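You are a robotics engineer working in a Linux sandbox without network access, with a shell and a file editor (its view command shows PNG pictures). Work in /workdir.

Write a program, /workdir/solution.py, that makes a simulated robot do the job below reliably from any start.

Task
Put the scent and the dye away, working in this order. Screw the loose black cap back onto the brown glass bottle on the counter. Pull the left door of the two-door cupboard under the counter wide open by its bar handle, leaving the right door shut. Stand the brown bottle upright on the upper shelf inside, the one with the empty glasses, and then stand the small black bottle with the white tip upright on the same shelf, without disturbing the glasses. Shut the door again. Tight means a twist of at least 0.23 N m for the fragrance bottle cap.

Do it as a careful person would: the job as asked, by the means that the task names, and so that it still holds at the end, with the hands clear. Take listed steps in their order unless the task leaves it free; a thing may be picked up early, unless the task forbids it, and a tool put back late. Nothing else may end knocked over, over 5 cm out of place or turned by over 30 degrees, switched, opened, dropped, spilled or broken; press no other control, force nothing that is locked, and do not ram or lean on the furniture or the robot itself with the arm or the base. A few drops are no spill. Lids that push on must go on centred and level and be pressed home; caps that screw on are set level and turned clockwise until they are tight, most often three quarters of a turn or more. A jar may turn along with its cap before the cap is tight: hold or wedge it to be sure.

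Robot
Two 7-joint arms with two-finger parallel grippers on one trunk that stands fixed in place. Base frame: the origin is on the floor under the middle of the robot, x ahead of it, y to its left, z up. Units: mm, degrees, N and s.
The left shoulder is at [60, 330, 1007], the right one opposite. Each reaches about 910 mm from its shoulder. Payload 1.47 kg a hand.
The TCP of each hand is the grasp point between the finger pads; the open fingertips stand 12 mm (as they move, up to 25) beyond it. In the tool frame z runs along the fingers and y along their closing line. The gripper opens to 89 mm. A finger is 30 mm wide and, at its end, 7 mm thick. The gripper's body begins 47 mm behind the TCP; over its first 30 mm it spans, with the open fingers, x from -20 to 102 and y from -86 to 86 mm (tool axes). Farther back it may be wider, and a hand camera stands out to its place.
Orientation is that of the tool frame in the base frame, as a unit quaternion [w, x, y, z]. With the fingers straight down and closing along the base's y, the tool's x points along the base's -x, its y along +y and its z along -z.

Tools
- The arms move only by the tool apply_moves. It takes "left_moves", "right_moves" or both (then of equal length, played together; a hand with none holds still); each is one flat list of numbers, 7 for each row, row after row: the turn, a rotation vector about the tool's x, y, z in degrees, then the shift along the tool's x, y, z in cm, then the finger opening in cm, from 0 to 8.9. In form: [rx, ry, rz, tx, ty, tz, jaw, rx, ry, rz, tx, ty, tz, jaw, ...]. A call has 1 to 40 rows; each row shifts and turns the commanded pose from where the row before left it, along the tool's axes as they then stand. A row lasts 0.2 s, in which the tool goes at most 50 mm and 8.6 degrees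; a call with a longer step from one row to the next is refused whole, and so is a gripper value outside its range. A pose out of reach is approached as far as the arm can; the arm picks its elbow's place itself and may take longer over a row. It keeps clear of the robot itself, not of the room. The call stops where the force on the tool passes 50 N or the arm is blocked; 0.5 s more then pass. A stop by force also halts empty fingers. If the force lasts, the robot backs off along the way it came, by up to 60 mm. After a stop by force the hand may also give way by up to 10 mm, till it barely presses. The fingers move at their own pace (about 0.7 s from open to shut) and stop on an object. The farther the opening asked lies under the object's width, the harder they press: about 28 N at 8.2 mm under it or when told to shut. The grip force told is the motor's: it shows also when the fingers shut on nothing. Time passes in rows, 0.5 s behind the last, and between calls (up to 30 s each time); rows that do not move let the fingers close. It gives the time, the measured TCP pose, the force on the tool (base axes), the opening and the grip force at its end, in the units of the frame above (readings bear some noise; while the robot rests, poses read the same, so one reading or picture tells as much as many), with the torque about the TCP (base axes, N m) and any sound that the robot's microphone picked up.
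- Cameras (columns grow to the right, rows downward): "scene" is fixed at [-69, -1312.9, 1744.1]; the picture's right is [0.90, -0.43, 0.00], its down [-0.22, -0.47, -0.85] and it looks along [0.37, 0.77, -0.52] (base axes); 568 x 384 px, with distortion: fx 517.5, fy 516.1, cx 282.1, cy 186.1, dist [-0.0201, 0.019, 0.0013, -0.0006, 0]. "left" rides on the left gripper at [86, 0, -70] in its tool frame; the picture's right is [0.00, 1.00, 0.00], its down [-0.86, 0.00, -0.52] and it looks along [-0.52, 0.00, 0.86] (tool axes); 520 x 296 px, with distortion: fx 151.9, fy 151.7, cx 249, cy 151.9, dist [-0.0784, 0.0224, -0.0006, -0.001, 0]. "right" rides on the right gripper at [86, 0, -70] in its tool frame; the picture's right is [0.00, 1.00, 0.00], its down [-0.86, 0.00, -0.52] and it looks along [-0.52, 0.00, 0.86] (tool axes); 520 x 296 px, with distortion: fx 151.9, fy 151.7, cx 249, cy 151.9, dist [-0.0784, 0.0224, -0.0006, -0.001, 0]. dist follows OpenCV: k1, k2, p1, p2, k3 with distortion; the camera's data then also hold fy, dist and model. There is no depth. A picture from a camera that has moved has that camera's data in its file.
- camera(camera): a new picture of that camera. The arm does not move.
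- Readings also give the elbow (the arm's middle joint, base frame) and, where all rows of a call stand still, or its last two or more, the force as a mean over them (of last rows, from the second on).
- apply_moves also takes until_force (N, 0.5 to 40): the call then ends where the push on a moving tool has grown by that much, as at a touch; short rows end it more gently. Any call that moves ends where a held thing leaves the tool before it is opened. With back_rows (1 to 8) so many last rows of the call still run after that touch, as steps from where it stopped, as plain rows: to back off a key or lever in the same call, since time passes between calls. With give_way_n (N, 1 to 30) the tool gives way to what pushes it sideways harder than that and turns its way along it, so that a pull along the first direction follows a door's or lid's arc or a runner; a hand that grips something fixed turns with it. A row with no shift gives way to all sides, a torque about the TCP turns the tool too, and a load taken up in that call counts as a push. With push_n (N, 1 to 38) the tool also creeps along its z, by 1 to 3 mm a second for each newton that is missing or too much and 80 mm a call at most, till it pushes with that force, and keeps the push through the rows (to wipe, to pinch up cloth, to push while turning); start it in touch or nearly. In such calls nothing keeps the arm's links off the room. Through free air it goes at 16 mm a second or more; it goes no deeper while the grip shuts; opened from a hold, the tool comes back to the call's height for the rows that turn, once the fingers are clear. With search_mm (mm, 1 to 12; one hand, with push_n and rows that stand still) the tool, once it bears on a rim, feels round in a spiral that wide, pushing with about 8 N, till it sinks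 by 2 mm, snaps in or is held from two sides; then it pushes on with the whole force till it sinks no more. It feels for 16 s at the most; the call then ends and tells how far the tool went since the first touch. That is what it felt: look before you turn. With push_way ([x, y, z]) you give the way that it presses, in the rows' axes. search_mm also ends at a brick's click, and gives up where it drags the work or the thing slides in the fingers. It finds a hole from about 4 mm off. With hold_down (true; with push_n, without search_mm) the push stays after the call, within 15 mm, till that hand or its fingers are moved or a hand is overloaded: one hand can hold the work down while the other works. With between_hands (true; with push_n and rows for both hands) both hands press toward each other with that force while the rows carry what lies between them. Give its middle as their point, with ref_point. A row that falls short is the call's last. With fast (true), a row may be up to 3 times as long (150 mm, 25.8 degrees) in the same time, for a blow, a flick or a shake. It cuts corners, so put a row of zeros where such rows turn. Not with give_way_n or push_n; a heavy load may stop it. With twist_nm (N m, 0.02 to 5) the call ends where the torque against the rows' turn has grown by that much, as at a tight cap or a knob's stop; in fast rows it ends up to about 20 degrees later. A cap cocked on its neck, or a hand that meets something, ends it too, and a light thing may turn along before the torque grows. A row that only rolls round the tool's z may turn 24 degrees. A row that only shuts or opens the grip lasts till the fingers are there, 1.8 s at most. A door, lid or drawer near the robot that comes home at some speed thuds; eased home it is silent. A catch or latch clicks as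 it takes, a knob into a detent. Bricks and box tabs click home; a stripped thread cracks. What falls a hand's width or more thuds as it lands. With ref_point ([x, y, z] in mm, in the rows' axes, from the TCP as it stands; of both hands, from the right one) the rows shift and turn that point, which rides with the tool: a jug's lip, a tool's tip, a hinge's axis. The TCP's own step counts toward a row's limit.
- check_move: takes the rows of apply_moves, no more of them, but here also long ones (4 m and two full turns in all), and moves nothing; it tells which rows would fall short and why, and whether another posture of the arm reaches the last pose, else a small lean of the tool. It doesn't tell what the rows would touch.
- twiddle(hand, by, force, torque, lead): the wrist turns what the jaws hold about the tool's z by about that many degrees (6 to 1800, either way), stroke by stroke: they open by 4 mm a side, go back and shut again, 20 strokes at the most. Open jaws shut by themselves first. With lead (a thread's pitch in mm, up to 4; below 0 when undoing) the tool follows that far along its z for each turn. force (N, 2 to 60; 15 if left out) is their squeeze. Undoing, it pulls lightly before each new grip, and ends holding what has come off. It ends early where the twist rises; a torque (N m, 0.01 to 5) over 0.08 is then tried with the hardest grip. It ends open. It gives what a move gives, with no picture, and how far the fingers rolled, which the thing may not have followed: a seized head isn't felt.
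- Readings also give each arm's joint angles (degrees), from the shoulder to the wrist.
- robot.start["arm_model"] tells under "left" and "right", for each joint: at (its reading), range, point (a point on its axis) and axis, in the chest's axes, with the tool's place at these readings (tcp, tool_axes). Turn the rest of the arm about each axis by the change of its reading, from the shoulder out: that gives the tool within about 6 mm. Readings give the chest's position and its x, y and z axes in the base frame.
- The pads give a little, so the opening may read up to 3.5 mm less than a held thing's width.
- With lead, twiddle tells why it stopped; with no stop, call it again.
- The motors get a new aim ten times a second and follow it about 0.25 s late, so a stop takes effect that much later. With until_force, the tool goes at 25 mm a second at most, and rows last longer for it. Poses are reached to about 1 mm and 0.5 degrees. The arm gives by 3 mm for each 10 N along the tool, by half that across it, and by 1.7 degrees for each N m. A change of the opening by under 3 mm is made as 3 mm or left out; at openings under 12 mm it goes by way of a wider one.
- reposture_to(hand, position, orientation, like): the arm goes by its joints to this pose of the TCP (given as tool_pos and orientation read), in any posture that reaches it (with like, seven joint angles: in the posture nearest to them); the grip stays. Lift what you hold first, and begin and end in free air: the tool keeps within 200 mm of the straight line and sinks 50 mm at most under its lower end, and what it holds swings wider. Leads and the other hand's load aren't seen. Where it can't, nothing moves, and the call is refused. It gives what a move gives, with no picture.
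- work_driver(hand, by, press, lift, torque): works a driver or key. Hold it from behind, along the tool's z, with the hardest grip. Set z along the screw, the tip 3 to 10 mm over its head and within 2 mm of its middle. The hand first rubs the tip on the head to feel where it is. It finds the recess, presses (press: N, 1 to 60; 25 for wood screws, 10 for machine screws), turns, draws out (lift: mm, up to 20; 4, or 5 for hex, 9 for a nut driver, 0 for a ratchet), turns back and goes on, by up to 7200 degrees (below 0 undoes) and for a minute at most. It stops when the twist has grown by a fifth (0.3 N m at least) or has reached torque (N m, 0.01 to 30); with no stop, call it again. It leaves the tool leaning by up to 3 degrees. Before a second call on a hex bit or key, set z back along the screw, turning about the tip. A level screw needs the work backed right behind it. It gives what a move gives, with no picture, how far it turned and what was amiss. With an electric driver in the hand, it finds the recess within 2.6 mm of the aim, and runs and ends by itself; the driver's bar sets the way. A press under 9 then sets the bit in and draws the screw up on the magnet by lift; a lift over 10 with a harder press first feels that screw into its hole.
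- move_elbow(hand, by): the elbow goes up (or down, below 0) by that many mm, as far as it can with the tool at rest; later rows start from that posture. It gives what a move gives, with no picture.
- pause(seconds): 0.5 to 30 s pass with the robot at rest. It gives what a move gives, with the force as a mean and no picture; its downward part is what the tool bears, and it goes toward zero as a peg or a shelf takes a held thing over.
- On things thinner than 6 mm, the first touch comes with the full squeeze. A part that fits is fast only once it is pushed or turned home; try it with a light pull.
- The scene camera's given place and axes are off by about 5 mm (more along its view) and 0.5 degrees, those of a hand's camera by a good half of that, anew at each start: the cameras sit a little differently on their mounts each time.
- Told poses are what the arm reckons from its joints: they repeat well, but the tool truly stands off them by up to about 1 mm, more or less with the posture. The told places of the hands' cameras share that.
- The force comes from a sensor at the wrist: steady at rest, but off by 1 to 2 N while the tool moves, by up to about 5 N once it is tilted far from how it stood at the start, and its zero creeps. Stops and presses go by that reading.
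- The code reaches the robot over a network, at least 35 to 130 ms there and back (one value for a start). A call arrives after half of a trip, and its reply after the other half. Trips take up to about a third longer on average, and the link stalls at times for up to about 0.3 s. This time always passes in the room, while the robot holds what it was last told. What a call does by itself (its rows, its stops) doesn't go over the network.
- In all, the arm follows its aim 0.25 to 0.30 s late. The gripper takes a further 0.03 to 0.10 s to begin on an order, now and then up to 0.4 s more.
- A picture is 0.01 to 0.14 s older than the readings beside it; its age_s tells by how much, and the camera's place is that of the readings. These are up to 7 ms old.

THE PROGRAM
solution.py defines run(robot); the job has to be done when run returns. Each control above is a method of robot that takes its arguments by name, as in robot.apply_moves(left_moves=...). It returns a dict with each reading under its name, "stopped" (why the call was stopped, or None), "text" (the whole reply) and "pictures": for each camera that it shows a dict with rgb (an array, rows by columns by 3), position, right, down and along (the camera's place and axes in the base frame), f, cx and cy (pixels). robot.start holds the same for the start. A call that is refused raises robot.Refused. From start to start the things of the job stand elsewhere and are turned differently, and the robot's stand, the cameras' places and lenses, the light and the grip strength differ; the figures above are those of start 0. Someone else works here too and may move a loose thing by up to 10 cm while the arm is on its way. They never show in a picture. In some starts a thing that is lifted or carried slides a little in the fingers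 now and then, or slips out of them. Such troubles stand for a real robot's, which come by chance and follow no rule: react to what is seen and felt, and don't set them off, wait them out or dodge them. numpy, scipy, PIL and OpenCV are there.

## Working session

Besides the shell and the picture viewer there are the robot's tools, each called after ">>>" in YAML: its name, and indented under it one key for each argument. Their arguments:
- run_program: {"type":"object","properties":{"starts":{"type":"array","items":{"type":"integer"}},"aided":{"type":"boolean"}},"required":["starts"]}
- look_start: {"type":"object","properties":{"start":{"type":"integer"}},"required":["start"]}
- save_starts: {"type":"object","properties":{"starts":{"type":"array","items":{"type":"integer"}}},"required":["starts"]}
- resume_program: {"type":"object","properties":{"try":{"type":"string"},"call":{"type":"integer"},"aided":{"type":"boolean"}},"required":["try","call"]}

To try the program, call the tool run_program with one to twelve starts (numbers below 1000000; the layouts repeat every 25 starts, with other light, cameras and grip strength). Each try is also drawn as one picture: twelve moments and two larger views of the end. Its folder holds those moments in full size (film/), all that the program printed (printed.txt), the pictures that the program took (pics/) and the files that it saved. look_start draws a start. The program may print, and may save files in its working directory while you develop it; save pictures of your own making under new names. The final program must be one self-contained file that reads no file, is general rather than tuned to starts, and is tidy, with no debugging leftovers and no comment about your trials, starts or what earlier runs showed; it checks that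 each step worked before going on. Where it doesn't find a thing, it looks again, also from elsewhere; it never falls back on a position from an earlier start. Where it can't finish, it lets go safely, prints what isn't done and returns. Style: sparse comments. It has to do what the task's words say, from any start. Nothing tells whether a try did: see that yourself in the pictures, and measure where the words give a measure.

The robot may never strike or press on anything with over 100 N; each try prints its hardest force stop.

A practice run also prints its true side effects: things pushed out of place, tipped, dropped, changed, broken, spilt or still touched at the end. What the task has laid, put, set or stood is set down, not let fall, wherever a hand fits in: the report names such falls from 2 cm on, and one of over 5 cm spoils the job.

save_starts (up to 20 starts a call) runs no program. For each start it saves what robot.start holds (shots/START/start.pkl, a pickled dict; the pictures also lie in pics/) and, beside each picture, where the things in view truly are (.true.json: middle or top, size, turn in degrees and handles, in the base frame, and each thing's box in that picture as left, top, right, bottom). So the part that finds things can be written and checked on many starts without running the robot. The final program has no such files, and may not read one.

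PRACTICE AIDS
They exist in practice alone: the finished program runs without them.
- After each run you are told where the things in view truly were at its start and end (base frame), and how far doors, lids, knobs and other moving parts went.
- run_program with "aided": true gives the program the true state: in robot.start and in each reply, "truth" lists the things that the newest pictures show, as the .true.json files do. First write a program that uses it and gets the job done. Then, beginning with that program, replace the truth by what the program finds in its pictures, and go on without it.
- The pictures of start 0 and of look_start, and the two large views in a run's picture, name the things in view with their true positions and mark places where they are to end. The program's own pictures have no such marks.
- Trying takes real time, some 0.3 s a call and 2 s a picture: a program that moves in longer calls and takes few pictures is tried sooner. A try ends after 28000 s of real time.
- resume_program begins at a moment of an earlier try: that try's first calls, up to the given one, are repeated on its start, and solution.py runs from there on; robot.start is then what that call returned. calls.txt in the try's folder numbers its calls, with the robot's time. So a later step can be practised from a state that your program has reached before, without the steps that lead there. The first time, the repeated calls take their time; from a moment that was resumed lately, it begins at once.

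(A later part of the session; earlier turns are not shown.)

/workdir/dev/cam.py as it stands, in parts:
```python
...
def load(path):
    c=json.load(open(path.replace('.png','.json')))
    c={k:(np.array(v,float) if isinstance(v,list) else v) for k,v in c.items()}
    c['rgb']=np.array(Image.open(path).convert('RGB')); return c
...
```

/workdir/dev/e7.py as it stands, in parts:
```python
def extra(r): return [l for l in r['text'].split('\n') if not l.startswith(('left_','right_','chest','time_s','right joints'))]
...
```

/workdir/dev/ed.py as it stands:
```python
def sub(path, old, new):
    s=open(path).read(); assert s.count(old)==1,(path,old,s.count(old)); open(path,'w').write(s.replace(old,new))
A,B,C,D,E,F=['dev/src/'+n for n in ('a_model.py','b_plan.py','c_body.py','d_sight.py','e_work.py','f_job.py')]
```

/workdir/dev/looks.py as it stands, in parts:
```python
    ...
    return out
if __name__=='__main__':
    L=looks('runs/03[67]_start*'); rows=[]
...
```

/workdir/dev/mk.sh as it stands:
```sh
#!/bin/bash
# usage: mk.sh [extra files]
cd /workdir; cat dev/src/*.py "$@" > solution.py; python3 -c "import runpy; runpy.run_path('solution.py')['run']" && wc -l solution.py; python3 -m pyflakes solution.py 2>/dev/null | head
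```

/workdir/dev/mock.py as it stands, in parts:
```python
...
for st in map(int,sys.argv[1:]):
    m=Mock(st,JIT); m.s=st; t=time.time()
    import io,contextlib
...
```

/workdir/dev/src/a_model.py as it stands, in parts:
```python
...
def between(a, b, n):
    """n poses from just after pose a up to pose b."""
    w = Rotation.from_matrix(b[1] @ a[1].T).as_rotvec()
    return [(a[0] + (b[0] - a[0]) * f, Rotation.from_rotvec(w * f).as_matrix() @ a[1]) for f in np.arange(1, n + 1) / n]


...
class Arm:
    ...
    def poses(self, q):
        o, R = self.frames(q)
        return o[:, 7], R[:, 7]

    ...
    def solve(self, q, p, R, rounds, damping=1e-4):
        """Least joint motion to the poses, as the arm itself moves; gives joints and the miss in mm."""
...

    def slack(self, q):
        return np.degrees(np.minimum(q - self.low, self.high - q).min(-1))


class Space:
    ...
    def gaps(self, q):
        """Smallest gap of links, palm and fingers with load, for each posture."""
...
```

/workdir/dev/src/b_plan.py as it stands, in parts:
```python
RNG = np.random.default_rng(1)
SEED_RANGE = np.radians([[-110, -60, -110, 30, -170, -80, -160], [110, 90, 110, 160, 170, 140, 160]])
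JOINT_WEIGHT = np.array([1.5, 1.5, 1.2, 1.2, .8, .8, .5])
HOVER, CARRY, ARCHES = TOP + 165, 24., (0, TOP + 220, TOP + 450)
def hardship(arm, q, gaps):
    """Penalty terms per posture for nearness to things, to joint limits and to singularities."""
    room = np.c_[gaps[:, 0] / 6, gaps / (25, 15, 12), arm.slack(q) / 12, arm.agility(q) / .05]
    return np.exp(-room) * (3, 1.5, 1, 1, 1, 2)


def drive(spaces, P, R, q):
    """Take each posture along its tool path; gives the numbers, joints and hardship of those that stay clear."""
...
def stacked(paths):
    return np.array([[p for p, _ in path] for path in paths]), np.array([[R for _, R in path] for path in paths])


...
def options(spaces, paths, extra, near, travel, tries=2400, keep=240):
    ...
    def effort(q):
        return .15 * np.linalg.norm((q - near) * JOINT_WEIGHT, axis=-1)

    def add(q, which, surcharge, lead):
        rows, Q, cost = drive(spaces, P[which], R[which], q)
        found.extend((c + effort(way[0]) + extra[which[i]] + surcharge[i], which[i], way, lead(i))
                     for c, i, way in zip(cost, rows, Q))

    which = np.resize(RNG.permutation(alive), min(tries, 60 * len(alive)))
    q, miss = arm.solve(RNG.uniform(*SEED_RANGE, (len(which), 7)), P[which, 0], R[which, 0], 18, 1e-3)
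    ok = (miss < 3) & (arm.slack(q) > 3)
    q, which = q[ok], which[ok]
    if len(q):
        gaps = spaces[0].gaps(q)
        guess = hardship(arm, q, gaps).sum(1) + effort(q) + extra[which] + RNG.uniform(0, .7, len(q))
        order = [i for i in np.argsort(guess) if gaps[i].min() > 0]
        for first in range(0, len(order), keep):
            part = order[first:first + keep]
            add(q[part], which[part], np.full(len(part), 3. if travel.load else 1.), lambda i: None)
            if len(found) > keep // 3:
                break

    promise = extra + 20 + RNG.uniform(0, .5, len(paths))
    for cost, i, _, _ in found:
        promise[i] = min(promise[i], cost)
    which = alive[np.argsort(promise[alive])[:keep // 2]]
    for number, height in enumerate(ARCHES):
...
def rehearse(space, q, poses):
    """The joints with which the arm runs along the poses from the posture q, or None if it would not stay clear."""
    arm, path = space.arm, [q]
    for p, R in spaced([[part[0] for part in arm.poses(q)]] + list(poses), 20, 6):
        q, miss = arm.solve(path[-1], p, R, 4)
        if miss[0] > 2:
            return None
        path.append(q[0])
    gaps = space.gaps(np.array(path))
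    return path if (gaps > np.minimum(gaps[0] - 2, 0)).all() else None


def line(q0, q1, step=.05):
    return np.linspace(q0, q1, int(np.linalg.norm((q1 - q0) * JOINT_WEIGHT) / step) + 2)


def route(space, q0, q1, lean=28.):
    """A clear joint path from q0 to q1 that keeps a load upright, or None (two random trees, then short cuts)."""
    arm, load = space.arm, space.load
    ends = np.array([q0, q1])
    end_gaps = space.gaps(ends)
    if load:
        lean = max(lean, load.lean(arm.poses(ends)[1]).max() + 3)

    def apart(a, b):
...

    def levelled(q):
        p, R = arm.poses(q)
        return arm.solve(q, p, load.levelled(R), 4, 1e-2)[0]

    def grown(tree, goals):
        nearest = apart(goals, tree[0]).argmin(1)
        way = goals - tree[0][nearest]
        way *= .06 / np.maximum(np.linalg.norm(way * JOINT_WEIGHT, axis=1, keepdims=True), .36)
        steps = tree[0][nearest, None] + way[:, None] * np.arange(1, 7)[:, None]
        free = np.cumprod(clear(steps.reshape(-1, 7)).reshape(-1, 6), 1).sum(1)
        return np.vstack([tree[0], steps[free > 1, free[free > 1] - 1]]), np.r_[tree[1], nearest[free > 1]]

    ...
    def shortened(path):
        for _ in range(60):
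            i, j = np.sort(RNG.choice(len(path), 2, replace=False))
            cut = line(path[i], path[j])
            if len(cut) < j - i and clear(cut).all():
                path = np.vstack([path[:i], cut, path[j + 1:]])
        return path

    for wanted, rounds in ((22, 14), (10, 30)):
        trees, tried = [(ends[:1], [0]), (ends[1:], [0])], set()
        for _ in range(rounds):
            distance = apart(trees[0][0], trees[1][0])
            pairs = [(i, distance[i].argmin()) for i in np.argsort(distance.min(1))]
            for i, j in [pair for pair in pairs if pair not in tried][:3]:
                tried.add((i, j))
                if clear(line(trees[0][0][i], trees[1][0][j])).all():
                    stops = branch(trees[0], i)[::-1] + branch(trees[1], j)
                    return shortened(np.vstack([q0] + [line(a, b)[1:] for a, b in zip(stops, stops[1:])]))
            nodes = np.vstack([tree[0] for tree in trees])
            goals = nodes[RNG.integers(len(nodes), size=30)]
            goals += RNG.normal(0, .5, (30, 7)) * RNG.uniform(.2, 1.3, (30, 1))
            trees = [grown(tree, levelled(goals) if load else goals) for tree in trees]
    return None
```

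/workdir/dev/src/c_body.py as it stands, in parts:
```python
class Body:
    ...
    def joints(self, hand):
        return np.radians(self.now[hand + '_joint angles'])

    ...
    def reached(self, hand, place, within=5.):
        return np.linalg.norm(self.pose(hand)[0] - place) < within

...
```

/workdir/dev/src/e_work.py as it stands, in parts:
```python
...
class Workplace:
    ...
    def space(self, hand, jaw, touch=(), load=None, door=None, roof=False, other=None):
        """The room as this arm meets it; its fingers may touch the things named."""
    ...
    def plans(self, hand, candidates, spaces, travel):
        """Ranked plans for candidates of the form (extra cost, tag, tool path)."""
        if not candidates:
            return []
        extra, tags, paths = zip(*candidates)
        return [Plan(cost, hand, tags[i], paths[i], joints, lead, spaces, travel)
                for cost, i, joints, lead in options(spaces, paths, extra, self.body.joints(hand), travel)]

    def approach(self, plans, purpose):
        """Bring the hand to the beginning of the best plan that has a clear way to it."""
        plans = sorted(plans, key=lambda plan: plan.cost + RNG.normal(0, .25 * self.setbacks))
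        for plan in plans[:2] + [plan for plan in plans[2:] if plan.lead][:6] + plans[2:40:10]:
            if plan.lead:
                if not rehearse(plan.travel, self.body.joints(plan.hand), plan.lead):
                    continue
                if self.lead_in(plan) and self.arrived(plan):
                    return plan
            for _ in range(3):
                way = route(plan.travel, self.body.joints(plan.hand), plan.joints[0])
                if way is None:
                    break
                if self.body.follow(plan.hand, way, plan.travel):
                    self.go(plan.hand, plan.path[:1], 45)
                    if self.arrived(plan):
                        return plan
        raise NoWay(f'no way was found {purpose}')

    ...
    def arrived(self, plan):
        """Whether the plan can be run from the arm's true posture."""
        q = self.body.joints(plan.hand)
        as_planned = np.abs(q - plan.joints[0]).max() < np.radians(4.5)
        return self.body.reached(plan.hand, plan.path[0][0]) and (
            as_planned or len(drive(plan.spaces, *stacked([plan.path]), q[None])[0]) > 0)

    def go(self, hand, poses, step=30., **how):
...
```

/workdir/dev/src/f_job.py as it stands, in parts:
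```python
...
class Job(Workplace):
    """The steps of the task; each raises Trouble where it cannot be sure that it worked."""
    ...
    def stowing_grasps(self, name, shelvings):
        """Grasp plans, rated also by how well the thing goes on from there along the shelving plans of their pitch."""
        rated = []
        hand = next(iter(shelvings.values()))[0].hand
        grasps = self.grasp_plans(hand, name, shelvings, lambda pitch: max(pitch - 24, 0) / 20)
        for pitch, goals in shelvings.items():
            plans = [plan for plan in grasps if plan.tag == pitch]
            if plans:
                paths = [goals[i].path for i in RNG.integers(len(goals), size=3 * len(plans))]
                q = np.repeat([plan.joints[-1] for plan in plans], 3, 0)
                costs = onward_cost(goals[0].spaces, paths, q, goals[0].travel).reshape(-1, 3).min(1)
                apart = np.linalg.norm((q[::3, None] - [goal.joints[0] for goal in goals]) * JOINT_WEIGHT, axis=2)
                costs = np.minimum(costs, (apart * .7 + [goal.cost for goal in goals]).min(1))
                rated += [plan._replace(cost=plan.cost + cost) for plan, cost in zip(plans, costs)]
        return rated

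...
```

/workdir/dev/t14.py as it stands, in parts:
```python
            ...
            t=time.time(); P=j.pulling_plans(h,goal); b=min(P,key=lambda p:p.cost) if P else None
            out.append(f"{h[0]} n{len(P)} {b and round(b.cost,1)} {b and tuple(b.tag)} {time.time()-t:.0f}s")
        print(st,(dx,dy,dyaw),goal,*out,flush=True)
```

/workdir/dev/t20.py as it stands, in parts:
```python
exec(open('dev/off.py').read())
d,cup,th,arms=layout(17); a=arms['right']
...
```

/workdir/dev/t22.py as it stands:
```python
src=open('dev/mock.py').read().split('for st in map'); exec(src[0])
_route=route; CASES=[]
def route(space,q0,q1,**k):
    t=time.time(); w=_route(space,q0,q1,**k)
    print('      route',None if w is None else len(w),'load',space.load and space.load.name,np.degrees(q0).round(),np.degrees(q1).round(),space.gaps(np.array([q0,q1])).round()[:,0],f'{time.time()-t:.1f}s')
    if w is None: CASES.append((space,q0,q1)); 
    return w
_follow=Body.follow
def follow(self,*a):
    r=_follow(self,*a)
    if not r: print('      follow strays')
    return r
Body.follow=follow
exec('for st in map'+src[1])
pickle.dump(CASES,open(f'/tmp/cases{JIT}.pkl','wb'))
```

```bash
cd /workdir; cat > dev/t23.py <<'EOF'
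exec(open('dev/off.py').read())
import inspect
CASES=pickle.load(open('/tmp/cases1.pkl','rb'))+pickle.load(open('/tmp/cases2.pkl','rb'))
src=open('dev/src/b_plan.py').read(); base=src[src.index('def route('):]
OLD=base[base.index("            nodes = np.vstack"):base.index("    return None")]
V={}
V['own']=base.replace(OLD,"""            for k, tree in enumerate(trees):
                goals = np.vstack([t[0][RNG.integers(len(t[0]), size=n)] for t, n in ((tree, 30), (trees[1 - k], 10))])
                goals += RNG.normal(0, .5, goals.shape) * RNG.uniform(.2, 1.3, (len(goals), 1))
                trees[k] = grown(tree, levelled(goals) if load else goals)
""")
V['high']=base.replace(OLD,"""            for k, tree in enumerate(trees):
                high = np.argsort(-arm.poses(tree[0])[0][:, 2].clip(0, HOVER) + RNG.normal(0, 20, len(tree[0])))[:8]
                goals = np.vstack([t[RNG.integers(len(t), size=n)] for t, n in ((tree[0], 12), (tree[0][high], 16), (trees[1 - k][0], 12))])
                goals += RNG.normal(0, .5, goals.shape) * RNG.uniform(.2, 1.3, (len(goals), 1))
                trees[k] = grown(tree, levelled(goals) if load else goals)
""")
V['base']=base
V['long']=base.replace('(10, 30)','(10, 90)')
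if __name__=='__main__':
  for name in sys.argv[1:]:
    exec(V[name]); t=time.time(); R={}
    for sp,q0,q1 in CASES[::2]:
        w=route(sp,q0,q1); R.setdefault(bool(sp.load),[]).append(0 if w is None else len(w))
    print(name,f'{time.time()-t:.0f}s',R,flush=True)
EOF
export OMP_NUM_THREADS=1 OPENBLAS_NUM_THREADS=1; (python3 dev/t23.py own base > /tmp/a.txt &  python3 dev/t23.py high long > /tmp/b.txt; wait); cat /tmp/a.txt /tmp/b.txt
```

```text
own 123s {False: [0, 0, 0, 0, 0, 0, 96, 0, 0, 0, 0], True: [0, 0, 124, 0, 0, 0, 0, 0, 0, 0, 0, 0, 162, 0, 0, 0]}
base 95s {False: [0, 0, 0, 0, 116, 0, 106, 0, 0, 0, 0], True: [0, 0, 0, 0, 0, 0, 0, 0, 0, 0, 0, 0, 0, 0, 0, 0]}
high 121s {False: [120, 149, 130, 128, 119, 124, 103, 135, 0, 109, 96], True: [0, 0, 131, 0, 141, 0, 0, 0, 0, 0, 0, 0, 147, 0, 0, 0]}
long 243s {False: [132, 118, 148, 124, 104, 0, 95, 158, 88, 112, 113], True: [0, 0, 138, 0, 114, 0, 0, 0, 0, 0, 0, 0, 0, 0, 0, 209]}
```

```bash
cd /workdir; cat > dev/t24.py <<'EOF'
exec(open('dev/off.py').read())
CASES=pickle.load(open('/tmp/cases1.pkl','rb'))+pickle.load(open('/tmp/cases2.pkl','rb'))
def spin(self,q):
    turn=Rotation.identity()
    for angle,axis in zip(np.atleast_2d(q).T,self.axes): turn=turn*Rotation.from_rotvec(angle[:,None]*axis)
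    return turn.as_quat()
print([int(np.degrees(2*np.arccos(spin(sp.arm,q0)[0]@spin(sp.arm,q1)[0]))) for sp,q0,q1 in CASES[::2] if sp.load])
print([int(np.degrees(2*np.arccos(spin(sp.arm,q0)[0]@spin(sp.arm,q1)[0]))) for sp,q0,q1 in CASES[1::2] if sp.load])
a=CASES[0][0].arm
for q0,q1 in (([-17,19,-43,112,68,93,-133],[38,66,-27,141,-143,59,-141]),([-56,38,37,106,6,-18,-30],[16,58,-14,141,-139,66,-156]),([13,50,-44,71,-11,43,67],[38,76,-27,144,32,-40,69])):
    print(np.degrees(2*np.arccos(spin(a,np.radians(q0))[0]@spin(a,np.radians(q1))[0])))
EOF
python3 dev/t24.py
```

```text
[339, 348, 29, 340, 19, 298, 297, 297, 325, 307, 354, 339, 2, 358, 349, 330]
[339, 29, 331, 340, 298, 325, 315, 315, 316, 354, 348, 348, 358, 358, 358]
275.0951219147859
329.8430962377257
8.514430118431596
```

```bash
cd /workdir; python3 - <<'EOF'
exec(open('dev/ed.py').read())
sub(A,"""    def slack(self, q):""","""    def wound(self, q0, q1):
        \"\"\"For all pairs of postures, whether the tool has to turn the long way round from one to the other.\"\"\"
        turn, q = Rotation.identity(), np.vstack([q0, q1])
        for angles, axis in zip(q.T, self.axes):
            turn = turn * Rotation.from_rotvec(angles[:, None] * axis)
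        first, second = np.split(turn.as_quat(), [len(q0)])
        return first @ second.T < 0

    def slack(self, q):""")
sub(B,"""            nodes = np.vstack([tree[0] for tree in trees])
            goals = nodes[RNG.integers(len(nodes), size=30)]
            goals += RNG.normal(0, .5, (30, 7)) * RNG.uniform(.2, 1.3, (30, 1))
            trees = [grown(tree, levelled(goals) if load else goals) for tree in trees]
""","""            trees = [grown(tree, aims(tree[0], other[0])) for tree, other in (trees, trees[::-1])]
""")
sub(B,"""    def levelled(q):
        p, R = arm.poses(q)
        return arm.solve(q, p, load.levelled(R), 4, 1e-2)[0]
""","""    def aims(own, others):
        highest = np.argsort(RNG.normal(0, 20, len(own)) - np.minimum(arm.poses(own)[0][:, 2], HOVER))[:8]
        q = np.vstack([RNG.choice(nodes, count) for nodes, count in ((own, 12), (own[highest], 16), (others, 12))])
        q += RNG.normal(0, .5, q.shape) * RNG.uniform(.2, 1.3, (len(q), 1))
        p, R = arm.poses(q)
        return arm.solve(q, p, load.levelled(R), 4, 1e-2)[0] if load else q
""")
sub(B,"""        guess = hardship(arm, q, gaps).sum(1) + effort(q) + extra[which] + RNG.uniform(0, .7, len(q))
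""","""        detour = 3 + WINDING * arm.wound([near], q)[0] if travel.load else np.ones(len(q))
        guess = hardship(arm, q, gaps).sum(1) + effort(q) + detour + extra[which] + RNG.uniform(0, .7, len(q))
""")
sub(B,"add(q[part], which[part], np.full(len(part), 3. if travel.load else 1.), lambda i: None)","add(q[part], which[part], detour[part], lambda i: None)")
sub(B,"JOINT_WEIGHT = np.array([1.5, 1.5, 1.2, 1.2, .8, .8, .5])","JOINT_WEIGHT, WINDING = np.array([1.5, 1.5, 1.2, 1.2, .8, .8, .5]), 4.")
sub(F,"""                apart = np.linalg.norm((q[::3, None] - [goal.joints[0] for goal in goals]) * JOINT_WEIGHT, axis=2)
                costs = np.minimum(costs, (apart * .7 + [goal.cost for goal in goals]).min(1))
""","""                entries = np.array([goal.joints[0] for goal in goals])
                apart = .7 * np.linalg.norm((q[::3, None] - entries) * JOINT_WEIGHT, axis=2)
                apart += WINDING * self.body.arms[hand].wound(q[::3], entries)
                costs = np.minimum(costs, (apart + [goal.cost for goal in goals]).min(1))
""")
EOF
grep -n "def shelving_plans" -A8 dev/src/f_job.py | head -3
export OMP_NUM_THREADS=1 OPENBLAS_NUM_THREADS=1; (V=1 J=1 python3 dev/t22.py 17 > /tmp/a.txt &  V=1 J=2 python3 dev/t22.py 17 > /tmp/b.txt; wait); for f in a b; do awk '/to the handle/{f=1} f' /tmp/$f.txt | cut -c1-170; done
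```

```text
427:    def shelving_plans(self, hand, load, R):
428-        def cost(u, v):  # the bottle leaves room for the dye
429-            return (load.name == 'bottle') * (.6 - abs(v + 215) / 170 + .3 * (u < 110)) + .2 * (u < 90)
   right to the handle n58 cost 2.2 lead True dt 25 tag [-45.   0. 180.  20.  20. 765.   0.] q [ 71.  32. -60. 152. -61.  48. -23.] #83
      route 87 load None [ 74.  62. -25.  74. -17. 105. -36.] [  0.  -6.   7. 133. 103. -56. -62.] [78. 73.] 0.4s
   right to the bottle n258 cost 7.9 lead False dt 23 tag 28 q [  0.  -6.   7. 133. 103. -56. -62.] #99
   right to set the bottle down n14 cost 5.0 lead True dt 5 tag [ 567. -646.  520.] q [  7.  82.   3. 125.  55. -79.  22.] #105
      route 95 load None [  7.  78.   4. 128.  55. -79.  22.] [-13.  42.  20.  63. 102. -57. -94.] [15. 68.] 2.6s
   right to the dye n200 cost 5.2 lead False dt 23 tag 28 q [-13.  42.  20.  63. 102. -57. -94.] #119
   right to set the dye down n22 cost 5.7 lead True dt 7 tag [ 468. -660.  520.] q [  2.  82.   9. 117.  70. -76.  17.] #126
      route 161 load None [  1.  79.   9. 121.  71. -76.  16.] [ 34.  38. -10.  86. -19.  88. -35.] [11. 79.] 3.5s
   right to the door n89 cost 2.0 lead False dt 40 tag [ -30.    0.  180.   50.   15. -200.] q [ 34.  38. -10.  86. -19.  88. -35.] #144
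Done.
17  sim 285 calls 148 rep 10 pics 31 door 88/0 gap (8.3, 105, 0) lean 0 cpu 100 [0] to set the bottle down:4.3 fetch-bottle [70] to set the bottle down:5.4 [38] [42] to t
   right to the handle n41 cost 2.7 lead False dt 17 tag [-45.   0. 180.  20.  20. 765.   0.] q [ 14.  16.  -5. 150. -76.  71. -14.] #79
   right to the bottle n295 cost 9.1 lead True dt 9 tag 44 q [ 19.  -8. -20. 118. -51.  75. 104.] #88
      route 148 load bottle [ 14.  -0. -26. 126. -56.  57. 110.] [  5.  68.   0. 135.  31. -65.  17.] [72. 45.] 3.7s
   right to set the bottle down n54 cost 4.9 lead False dt 39 tag [ 610. -518.  520.] q [  5.  68.   0. 135.  31. -65.  17.] #111
      route 93 load None [  5.  64.  -0. 138.  32. -64.  16.] [ 36.  22. -62. 112.  27.   6.  -5.] [45. 73.] 2.8s
   right to the dye n190 cost 5.9 lead False dt 25 tag 36 q [ 36.  22. -62. 112.  27.   6.  -5.] #127
      route 105 load dye [  4.  35. -29. 100.  34.  -4. -12.] [  0.  76.   9. 123.  68. -68.  17.] [74. 22.] 3.4s
   right to set the dye down n22 cost 6.0 lead False dt 27 tag [ 468. -660.  520.] q [  0.  76.   9. 123.  68. -68.  17.] #142
      route 149 load None [  0.  72.   9. 127.  68. -68.  16.] [ 23.  38.   5.  85. -26.  91. -30.] [23. 78.] 4.0s
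   right to the door n97 cost 1.9 lead False dt 38 tag [ -30.    0.  180.   50.   15. -200.] q [ 23.  38.   5.  85. -26.  91. -30.] #162
Done.
17  sim 317 calls 166 rep 20 pics 31 door 88/0 gap (7.6, 143, 0) lean 28 cpu 114 [0] to set the bottle down:4.4 fetch-bottle [73] to set the bottle down:5.4 [35] [35] to 
```

```bash
cd /workdir; export OMP_NUM_THREADS=1 OPENBLAS_NUM_THREADS=1; (python3 dev/mock.py 0 2 4 6 8 10 12 14 16 18 20 22 24 > /tmp/a.txt 2>&1 &  python3 dev/mock.py 1 3 5 7 9 11 13 15 17 19 21 23 > /tmp/b.txt 2>&1; wait); cat /tmp/a.txt /tmp/b.txt | grep -v '^Done.$' | sort -n | cut -c1-250
```

```text
Still running in the background as job /tmp/bash_jobs.1000/cc8d2ec3c0b8 (pid 14179).
```

```bash
cut -c1-230 /tmp/bash_jobs.1000/cc8d2ec3c0b8/stdout
```

```text
0 Done.  sim 248 calls 142 rep 11 pics 31 door 88/0 gap (9.8, 56, 1) lean 0 cpu 111 [0] fetch-bottle [71] [40] [53] [25] [37] [22]
1 Done.  sim 237 calls 136 rep 7 pics 27 door 88/0 gap (5.4, 61, 1) lean 0 cpu 109 [0] fetch-bottle fetch-cap [83] [31] [52] [26] [23] [22]
2 Done.  sim 199 calls 112 rep 5 pics 19 door 88/0 gap (5.4, 40, 1) lean 0 cpu 79 [0] [49] [30] [48] [25] [25] [21]
3 Done.  sim 241 calls 137 rep 5 pics 27 door 88/0 gap (-1.9, 135, 1) lean 0 cpu 91 [0] fetch-bottle fetch-cap [83] [30] [48] [26] [25] [28]
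4 Done.  sim 218 calls 122 rep 5 pics 26 door 88/0 gap (2.3, 51, 1) lean 0 cpu 114 [0] fetch-bottle [68] [29] [50] [24] [25] [22]
5 Done.  sim 341 calls 193 rep 26 pics 32 door 82/0 gap (6.7, 186, 1) lean 4 cpu 168 [0] to set the bottle down:4.3 fetch-bottle fetch-cap [86] to the other hand:8.2 to set the bottle down:5.0 [48] [53] [63] [27] [64]
6 Done.  sim 271 calls 152 rep 13 pics 27 door 88/0 gap (5.4, 70, 1) lean 0 cpu 125 [0] fetch-bottle fetch-cap [102] [31] [52] [24] [40] [21]
7 Done.  sim 235 calls 135 rep 11 pics 26 door 71/0 gap (2.3, 53, 1) lean 0 cpu 106 [0] fetch-bottle [73] [30] [61] to the bottle:4.8 to set the bottle down:4.3 [26] to the dye:4.5 to set the dye down:4.6 [23] [21]
8 Done.  sim 242 calls 138 rep 6 pics 27 door 88/0 gap (5.3, 65, 1) lean 0 cpu 133 [0] fetch-bottle fetch-cap [91] [31] [49] [25] [24] [21]
9 Done.  sim 211 calls 119 rep 4 pics 26 door 88/0 gap (5.4, 51, 1) lean 0 cpu 123 [0] fetch-bottle [68] [30] [44] [25] [22] [22]
10 Done.  sim 221 calls 126 rep 5 pics 26 door 71/0 gap (2.3, 52, 1) lean 0 cpu 114 [0] fetch-bottle [68] [30] [34] to the bottle:4.7 to set the bottle down:4.1 [34] to the dye:4.6 to set the dye down:4.2 [35] [21]
11 Done.  sim 246 calls 134 rep 9 pics 26 door 88/0 gap (2.4, 53, 1) lean 0 cpu 119 [0] fetch-bottle [74] [28] [51] [27] [25] [41]
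12 Done.  sim 213 calls 117 rep 1 pics 20 door 88/0 gap (2.3, 50, 1) lean 0 cpu 113 [0] fetch-cap [66] [30] [44] [27] [25] [22]
13 Done.  sim 263 calls 150 rep 21 pics 26 door 71/0 gap (2.3, 49, 1) lean 0 cpu 104 [0] fetch-bottle [67] [26] [59] to the bottle:5.0 to set the bottle down:5.4 [37] to the dye:5.8 to set the dye down:4.7 [40] [35]
14 Done.  sim 258 calls 145 rep 9 pics 27 door 88/0 gap (5.4, 66, 1) lean 0 cpu 113 [0] fetch-bottle fetch-cap [94] [31] [50] [25] [36] [22]
15 Done.  sim 201 calls 115 rep 0 pics 25 door 88/0 gap (5.3, 51, 1) lean 0 cpu 110 [0] fetch-cap [66] [34] [31] [25] [24] [22]
16 Done.  sim 233 calls 132 rep 5 pics 27 door 88/0 gap (5.4, 62, 1) lean 0 cpu 103 [0] fetch-bottle fetch-cap [84] [31] [48] [24] [24] [22]
17 Done.  sim 272 calls 158 rep 21 pics 31 door 88/0 gap (9.2, 124, 0) lean 26 cpu 95 [0] to set the bottle down:4.5 fetch-bottle [68] to set the bottle down:5.8 [52] [44] to the bottle:5.0 to set the bottle down:5.0 [46] to the d
18 Done.  sim 234 calls 134 rep 5 pics 27 door 88/0 gap (5.4, 62, 1) lean 0 cpu 96 [0] fetch-bottle fetch-cap [83] [31] [48] [25] [24] [22]
19 Done.  sim 261 calls 148 rep 11 pics 27 door 88/0 gap (2.3, 63, 1) lean 0 cpu 96 [0] to set the bottle down:4.5 fetch-bottle to set the cap down:4.3 fetch-cap [86] [31] [52] [27] to the dye:4.3 [44] [22]
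20 Done.  sim 264 calls 152 rep 16 pics 27 door 88/0 gap (5.4, 60, 1) lean 0 cpu 116 [0] fetch-bottle fetch-cap [80] [32] [51] [25] [54] [22]
21 Done.  sim 259 calls 145 rep 2 pics 27 door 88/0 gap (2.3, 59, 1) lean 0 cpu 149 [0] fetch-bottle fetch-cap [80] [27] [54] [29] [23] [44]
22 Done.  sim 218 calls 125 rep 7 pics 26 door 88/0 gap (-35.6, 124, 0) lean 0 cpu 105 [0] fetch-bottle [68] [27] [54] [27] [21] [22]
23 Done.  sim 212 calls 118 rep 2 pics 26 door 71/0 gap (2.3, 51, 1) lean 0 cpu 103 [0] fetch-bottle [70] [28] [41] [27] to the dye:4.1 to set the dye down:4.2 [25] [20]
24 Done.  sim 249 calls 145 rep 13 pics 27 door 88/0 gap (3.5, 61, 1) lean 0 cpu 85 [0] fetch-bottle fetch-cap [81] [31] [53] [24] [38] [22]
```

```bash
cd /workdir; export OMP_NUM_THREADS=1 OPENBLAS_NUM_THREADS=1; sed -i 's/^    m=Mock(st,JIT); m.s=st; t=time.time()/    RNG=np.random.default_rng(int(os.environ.get("R",1))) if os.environ.get("R") else RNG; m=Mock(st,JIT); m.s=st; t=time.time()/' dev/mock.py; (V=1 python3 dev/mock.py 22 > /tmp/a.txt & V=1 R=2 python3 dev/mock.py 22 > /tmp/b.txt; wait); tail -8 /tmp/a.txt | cut -c1-200; tail -8 /tmp/b.txt | cut -c1-200
```

```text
   right to the handle n70 cost 2.9 lead False dt 30 tag [  0.   1. 180.  42.  75. 819.   0.] q [  27.  -20.  -15.  158. -118.   15.  -56.] #79
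   right to the bottle n278 cost 3.6 lead True dt 7 tag 20 q [  52.   16.  -65.  112.   89.   80. -116.] #92
   right to set the bottle down n89 cost 2.9 lead True dt 6 tag [678.  14. 520.] q [  43.   71.  -28.  137.  160.  101. -162.] #99
   right to the dye n274 cost 3.7 lead False dt 36 tag 20 q [  20.   56.   79.   79. -111.  138.  118.] #125
   right to set the dye down n121 cost 2.3 lead True dt 5 tag [ 648. -146.  520.] q [   2.   82.   42.  119. -145.  106.  155.] #131
   right to the door n229 cost 1.1 lead True dt 10 tag [ -30.    0.  180.   70.   15. -290.] q [ 32.  68.  76.  72. -68. 104. -10.] #139
Done.
22  sim 248 calls 143 rep 15 pics 26 door 88/0 gap (0.9, 51, 1) lean 0 cpu 61 [0] fetch-bottle [68] [27] [51] [27] [53] [22]
   right to the handle n70 cost 2.9 lead False dt 32 tag [  0.   1. 180.  42.  75. 819.   0.] q [  41.  -22.  -28.  159. -115.   19.  -61.] #79
   right to the bottle n265 cost 3.6 lead True dt 7 tag 36 q [  42.   24.  -58.   94.   74.   87. -108.] #92
   right to set the bottle down n229 cost 2.8 lead True dt 6 tag [708.  14. 520.] q [ 64.  84. -30. 127.   6. -72.  42.] #99
   right to the dye n238 cost 3.7 lead False dt 32 tag 12 q [ -27.   57.  108.  136. -125.  114.  110.] #121
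   right to set the dye down n98 cost 2.5 lead True dt 5 tag [ 648. -146.  520.] q [   4.   88.   41.  116. -151.  116.  154.] #127
   right to the door n225 cost 1.1 lead True dt 10 tag [ -30.    0.  180.   70.   15. -290.] q [ 31.  72.  82.  72. -73. 108.  -9.] #135
Done.
22  sim 246 calls 139 rep 13 pics 26 door 88/0 gap (0.9, 51, 1) lean 0 cpu 59 [0] fetch-bottle [68] [27] [54] [26] [49] [22]
```

```bash
cd /workdir; export OMP_NUM_THREADS=1 OPENBLAS_NUM_THREADS=1; cp -r dev/src dev/src_v8; cat > dev/t25.py <<'EOF'
# fine against coarse: how far the executed posture and gap can differ from the plan's
src=open('dev/mock.py').read().split('for st in map'); exec(src[0])
_app2=Job.approach
def fine(plan,n=4):
    arm=plan.spaces[0].arm; q=plan.joints[0]; worst=1e3; dev=0
    for t in range(1,len(plan.path)):
        for p,R in between(plan.path[t-1],plan.path[t],n):
            q,miss=arm.solve(q,p,R,4); g=max(plan.spaces[t].gaps(q)[0,0],plan.spaces[t-1].gaps(q)[0,0]); worst=min(worst,g)
        dev=max(dev,np.degrees(np.abs(q[0]-plan.joints[t]).max()))
    return worst,dev
def approach(self,plans,purpose):
    if plans and len(plans[0].path)>1:
        top=sorted(plans,key=lambda p:p.cost)[:12]; F=np.array([fine(p) for p in top])
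        if F[:,0].min()<0 or F[:,1].max()>8: print('   FINE',purpose,'gap',F[:,0].round(),'dev',F[:,1].round(),file=sys.__stdout__)
    return _app2(self,plans,purpose)
Job.approach=approach
exec('for st in map'+src[1])
EOF
(V=1 python3 dev/mock.py 0 2 4 6 8 10 12 14 16 18 20 22 > /tmp/a.txt 2>&1 &  python3 dev/t25.py 22 3 17 5 13 21 7 > /tmp/b.txt 2>&1; wait); tail -12 /tmp/a.txt | cut -c1-200; cut -c1-220 /tmp/b.txt
```

```text
Still running in the background as job /tmp/bash_jobs.1000/13a403b3861c (pid 14613).
```

```bash
cut -c1-230 /tmp/bash_jobs.1000/13a403b3861c/stdout
```

```text
   HIT 123 [-21.  37.  59.] block 14 link 2 -21.0 [-65. -81. 111. 137. -24.  11. -54.]
   HIT 123 [-19.  37.  58.] block 14 link 2 -19.0 [-66. -82. 111. 137. -24.  10. -54.]
   HIT 123 [-17.  36.  57.] block 14 link 2 -17.0 [-66. -82. 111. 136. -24.   9. -54.]
   HIT 123 [-15.  36.  56.] block 14 link 2 -15.0 [-67. -82. 111. 136. -24.   8. -54.]
   HIT 123 [-13.  35.  56.] block 14 link 2 -13.0 [-68. -83. 111. 136. -24.   8. -54.]
   HIT 123 [-10.  32.  55.] block 14 link 2 -10.0 [-68. -83. 111. 135. -24.   7. -54.]
   HIT 124 [-20.  39.  52.] block 14 link 2 -20.0 [-65. -82. 110. 137. -25.   8. -54.]
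   HIT 124 [-31.  47.  53.] block 14 link 2 -31.0 [-62. -79. 110. 138. -24.  12. -54.]
   HIT 124 [-36.  59.  53.] block 14 link 2 -36.0 [-58. -77. 110. 139. -24.  15. -55.]
   HIT 124 [-33.  74.  57.] block 14 link 2 -33.0 [-54. -74. 110. 140. -24.  18. -55.]
Done.
22  sim 218 calls 125 rep 7 pics 26 door 88/0 gap (-35.6, 124, 0) lean 0 cpu 50 [0] fetch-bottle [68] [27] [54] [27] [21] [22]
   FINE to the handle gap [59. 59. 59. 59. 59. 59. 59. 59. 59. 59. 52. 59.] dev [8. 6. 9. 9. 9. 6. 6. 5. 5. 7. 6. 6.]
22 Done.  sim 248 calls 143 rep 15 pics 26 door 88/0 gap (0.9, 51, 1) lean 0 cpu 116 [0] fetch-bottle [68] [27] [51] [27] [53] [22]
   FINE to the handle gap [55. 55. 55. 55. 55. 55. 55. 55. 55. 55. 55. 55.] dev [ 4.  4.  2. 11.  3.  7.  6.  2.  2. 14.  3.  3.]
3 Done.  sim 240 calls 137 rep 5 pics 27 door 88/0 gap (-2.0, 135, 1) lean 0 cpu 108 [0] fetch-bottle fetch-cap [83] [30] [47] [26] [25] [28]
17 Done.  sim 262 calls 146 rep 13 pics 31 door 88/0 gap (11.0, 131, 1) lean 25 cpu 104 [0] to set the bottle down:4.5 fetch-bottle [68] to set the bottle down:5.8 [54] [33] to the bottle:5.3 to set the bottle down:6.1 [
   FINE to the door gap [59. 59. 45. 56. 59. 34. 48. 39. 33. 56. 56. 42.] dev [ 7.  3.  5.  3. 15. 15.  7.  9. 11.  5.  5. 11.]
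   FINE to the door gap [71. 71. 66. 71. 71. 71. 69. 69. 71. 69. 51. 67.] dev [1. 3. 1. 1. 0. 1. 1. 0. 1. 1. 8. 3.]
5 Done.  sim 301 calls 168 rep 12 pics 32 door 82/0 gap (-2.4, 161, 1) lean 5 cpu 144 [0] to set the bottle down:4.3 fetch-bottle fetch-cap [86] to the other hand:8.2 to set the bottle down:5.0 [48] [43] [40] [27] [57]
   FINE to the handle gap [50. 22. 49. 32. 49. 30. 10. 28. 27. 27. 10. 25.] dev [ 6. 16. 15.  1. 13.  6.  7.  2.  2.  1.  9.  1.]
13 Done.  sim 243 calls 138 rep 13 pics 26 door 71/0 gap (2.3, 49, 1) lean 0 cpu 114 [0] fetch-bottle [67] [26] [55] to the bottle:4.7 to set the bottle down:4.0 [26] to the dye:6.7 to set the dye down:5.9 [51] [19]
   FINE to the door gap [63. 63. 63. 63. 51. 51. 51. 51. 51. 34. 35. 35.] dev [ 2.  3.  4.  4. 10. 13. 21. 26.  5.  7.  2.  2.]
21 Done.  sim 252 calls 143 rep 2 pics 27 door 88/0 gap (2.3, 59, 1) lean 0 cpu 111 [0] fetch-bottle fetch-cap [80] [27] [54] [30] [25] [34]
   FINE to the handle gap [49. 42. 36. 34. 32. 50. 30. 25. 10. 17. 10. 19.] dev [14.  2.  0.  1.  1. 10.  4.  1. 13.  4. 10.  3.]
7 Done.  sim 246 calls 142 rep 14 pics 26 door 71/0 gap (2.3, 53, 1) lean 0 cpu 81 [0] fetch-bottle [73] [30] [58] to the bottle:4.8 [21] to the dye:5.5 to set the dye down:4.8 [45] [19]
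```

```bash
cd /workdir; python3 - <<'EOF'
exec(open('dev/ed.py').read())
sub(E,"""        q = self.body.joints(plan.hand)
        as_planned = np.abs(q - plan.joints[0]).max() < np.radians(4.5)
        return self.body.reached(plan.hand, plan.path[0][0]) and (
            as_planned or len(drive(plan.spaces, *stacked([plan.path]), q[None])[0]) > 0)
""","""        return self.body.reached(plan.hand, plan.path[0][0]) and runs_clear(plan, self.body.joints(plan.hand))
""")
sub(E,"""plans[2:40:10]:
            if plan.lead:
""","""plans[2:40:10]:
            if not runs_clear(plan, plan.joints[0]):
                continue
            if plan.lead:
""")
sub(B,"""def line(q0, q1, step=.05):""","""def runs_clear(plan, q):
    \"\"\"Whether the links keep their room when the arm runs the plan's path in fine steps from the posture q.\"\"\"
    for t in range(1, len(plan.path)):
        for p, R in between(plan.path[t - 1], plan.path[t], 4):
            q, miss = plan.travel.arm.solve(q, p, R, 5)
            if miss[0] > 1 or all(space.gaps(q)[0, 0] < -3 for space in plan.spaces[t - 1:t + 1]):
                return False
    return True


def line(q0, q1, step=.05):""")
EOF
cat > dev/t26.py <<'EOF'
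src=open('dev/mock.py').read().split('for st in map'); exec(src[0])
_rc=runs_clear
def runs_clear(plan,q):
    r=_rc(plan,q)
    if not r: m.notes.append('REJ%d%s'%(len(plan.path),'p' if q is plan.joints[0] or np.allclose(q,plan.joints[0]) else 'a'))
    return r
exec('for st in map'+src[1].replace('[:22]','[:40]'))
EOF
export OMP_NUM_THREADS=1 OPENBLAS_NUM_THREADS=1; (python3 dev/t26.py 0 2 4 6 8 10 12 14 16 18 20 22 24 > /tmp/a.txt 2>&1 &  python3 dev/t26.py 1 3 5 7 9 11 13 15 17 19 21 23 > /tmp/b.txt 2>&1; wait); cat /tmp/a.txt /tmp/b.txt | grep -v '^Done.$' | sort -n | sed 's/to [a-z ]*:[0-9.]* //g; s/\[[0-9]*\] *//g' | cut -c1-250
```

```text
Still running in the background as job /tmp/bash_jobs.1000/743a9dce6bee (pid 14727).
```

```bash
cut -c1-230 /tmp/bash_jobs.1000/743a9dce6bee/stdout; cd /workdir; dev/mk.sh dev/dbg.py
```

```text
0 Done.  sim 248 calls 142 rep 11 pics 31 door 88/0 gap (9.8, 56, 1) lean 0 cpu 85 fetch-bottle 
1 Done.  sim 237 calls 136 rep 7 pics 27 door 88/0 gap (5.4, 61, 1) lean 0 cpu 79 fetch-bottle fetch-cap 
2 Done.  sim 199 calls 112 rep 5 pics 19 door 88/0 gap (5.4, 40, 1) lean 0 cpu 91 
3 Done.  sim 241 calls 137 rep 5 pics 27 door 88/0 gap (-1.9, 135, 1) lean 0 cpu 90 fetch-bottle fetch-cap 
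4 Done.  sim 218 calls 122 rep 5 pics 26 door 88/0 gap (2.3, 51, 1) lean 0 cpu 91 fetch-bottle 
5 Done.  sim 341 calls 193 rep 26 pics 32 door 82/0 gap (6.7, 186, 1) lean 4 cpu 119 fetch-bottle fetch-cap 
6 Done.  sim 271 calls 152 rep 13 pics 27 door 88/0 gap (5.4, 70, 1) lean 0 cpu 89 fetch-bottle fetch-cap 
7 Done.  sim 235 calls 135 rep 11 pics 26 door 71/0 gap (2.3, 53, 1) lean 0 cpu 80 fetch-bottle 
8 Done.  sim 242 calls 138 rep 6 pics 27 door 88/0 gap (5.3, 65, 1) lean 0 cpu 97 fetch-bottle fetch-cap 
9 Done.  sim 211 calls 119 rep 4 pics 26 door 88/0 gap (5.4, 51, 1) lean 0 cpu 88 fetch-bottle 
10 Done.  sim 221 calls 126 rep 5 pics 26 door 71/0 gap (2.3, 52, 1) lean 0 cpu 73 fetch-bottle 
11 Done.  sim 246 calls 134 rep 9 pics 26 door 88/0 gap (2.4, 53, 1) lean 0 cpu 82 fetch-bottle 
12 Done.  sim 213 calls 117 rep 1 pics 20 door 88/0 gap (2.3, 50, 1) lean 0 cpu 74 fetch-cap 
13 Done.  sim 263 calls 150 rep 21 pics 26 door 71/0 gap (2.3, 49, 1) lean 0 cpu 71 fetch-bottle 
14 Done.  sim 258 calls 145 rep 9 pics 27 door 88/0 gap (5.4, 66, 1) lean 0 cpu 87 fetch-bottle fetch-cap 
15 Done.  sim 201 calls 115 rep 0 pics 25 door 88/0 gap (5.3, 51, 1) lean 0 cpu 91 fetch-cap 
16 Done.  sim 233 calls 132 rep 5 pics 27 door 88/0 gap (5.4, 62, 1) lean 0 cpu 94 fetch-bottle fetch-cap 
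17 Done.  sim 272 calls 158 rep 21 pics 31 door 88/0 gap (9.2, 124, 0) lean 26 cpu 93 fetch-bottle 
18 Done.  sim 234 calls 134 rep 5 pics 27 door 88/0 gap (5.4, 62, 1) lean 0 cpu 81 fetch-bottle fetch-cap 
19 Done.  sim 261 calls 148 rep 11 pics 27 door 88/0 gap (2.3, 63, 1) lean 0 cpu 84 fetch-bottle fetch-cap 
20 Done.  sim 264 calls 152 rep 16 pics 27 door 88/0 gap (5.4, 60, 1) lean 0 cpu 102 fetch-bottle fetch-cap 
21 Done.  sim 259 calls 145 rep 2 pics 27 door 88/0 gap (2.3, 59, 1) lean 0 cpu 132 fetch-bottle fetch-cap 
22 Done.  sim 245 calls 137 rep 11 pics 26 door 88/0 gap (0.9, 51, 1) lean 0 cpu 96 fetch-bottle REJ12p 
23 Done.  sim 212 calls 118 rep 2 pics 26 door 71/0 gap (2.3, 51, 1) lean 0 cpu 89 fetch-bottle 
24 Done.  sim 256 calls 147 rep 12 pics 27 door 88/0 gap (3.5, 61, 1) lean 0 cpu 96 fetch-bottle fetch-cap 
2206 solution.py
```

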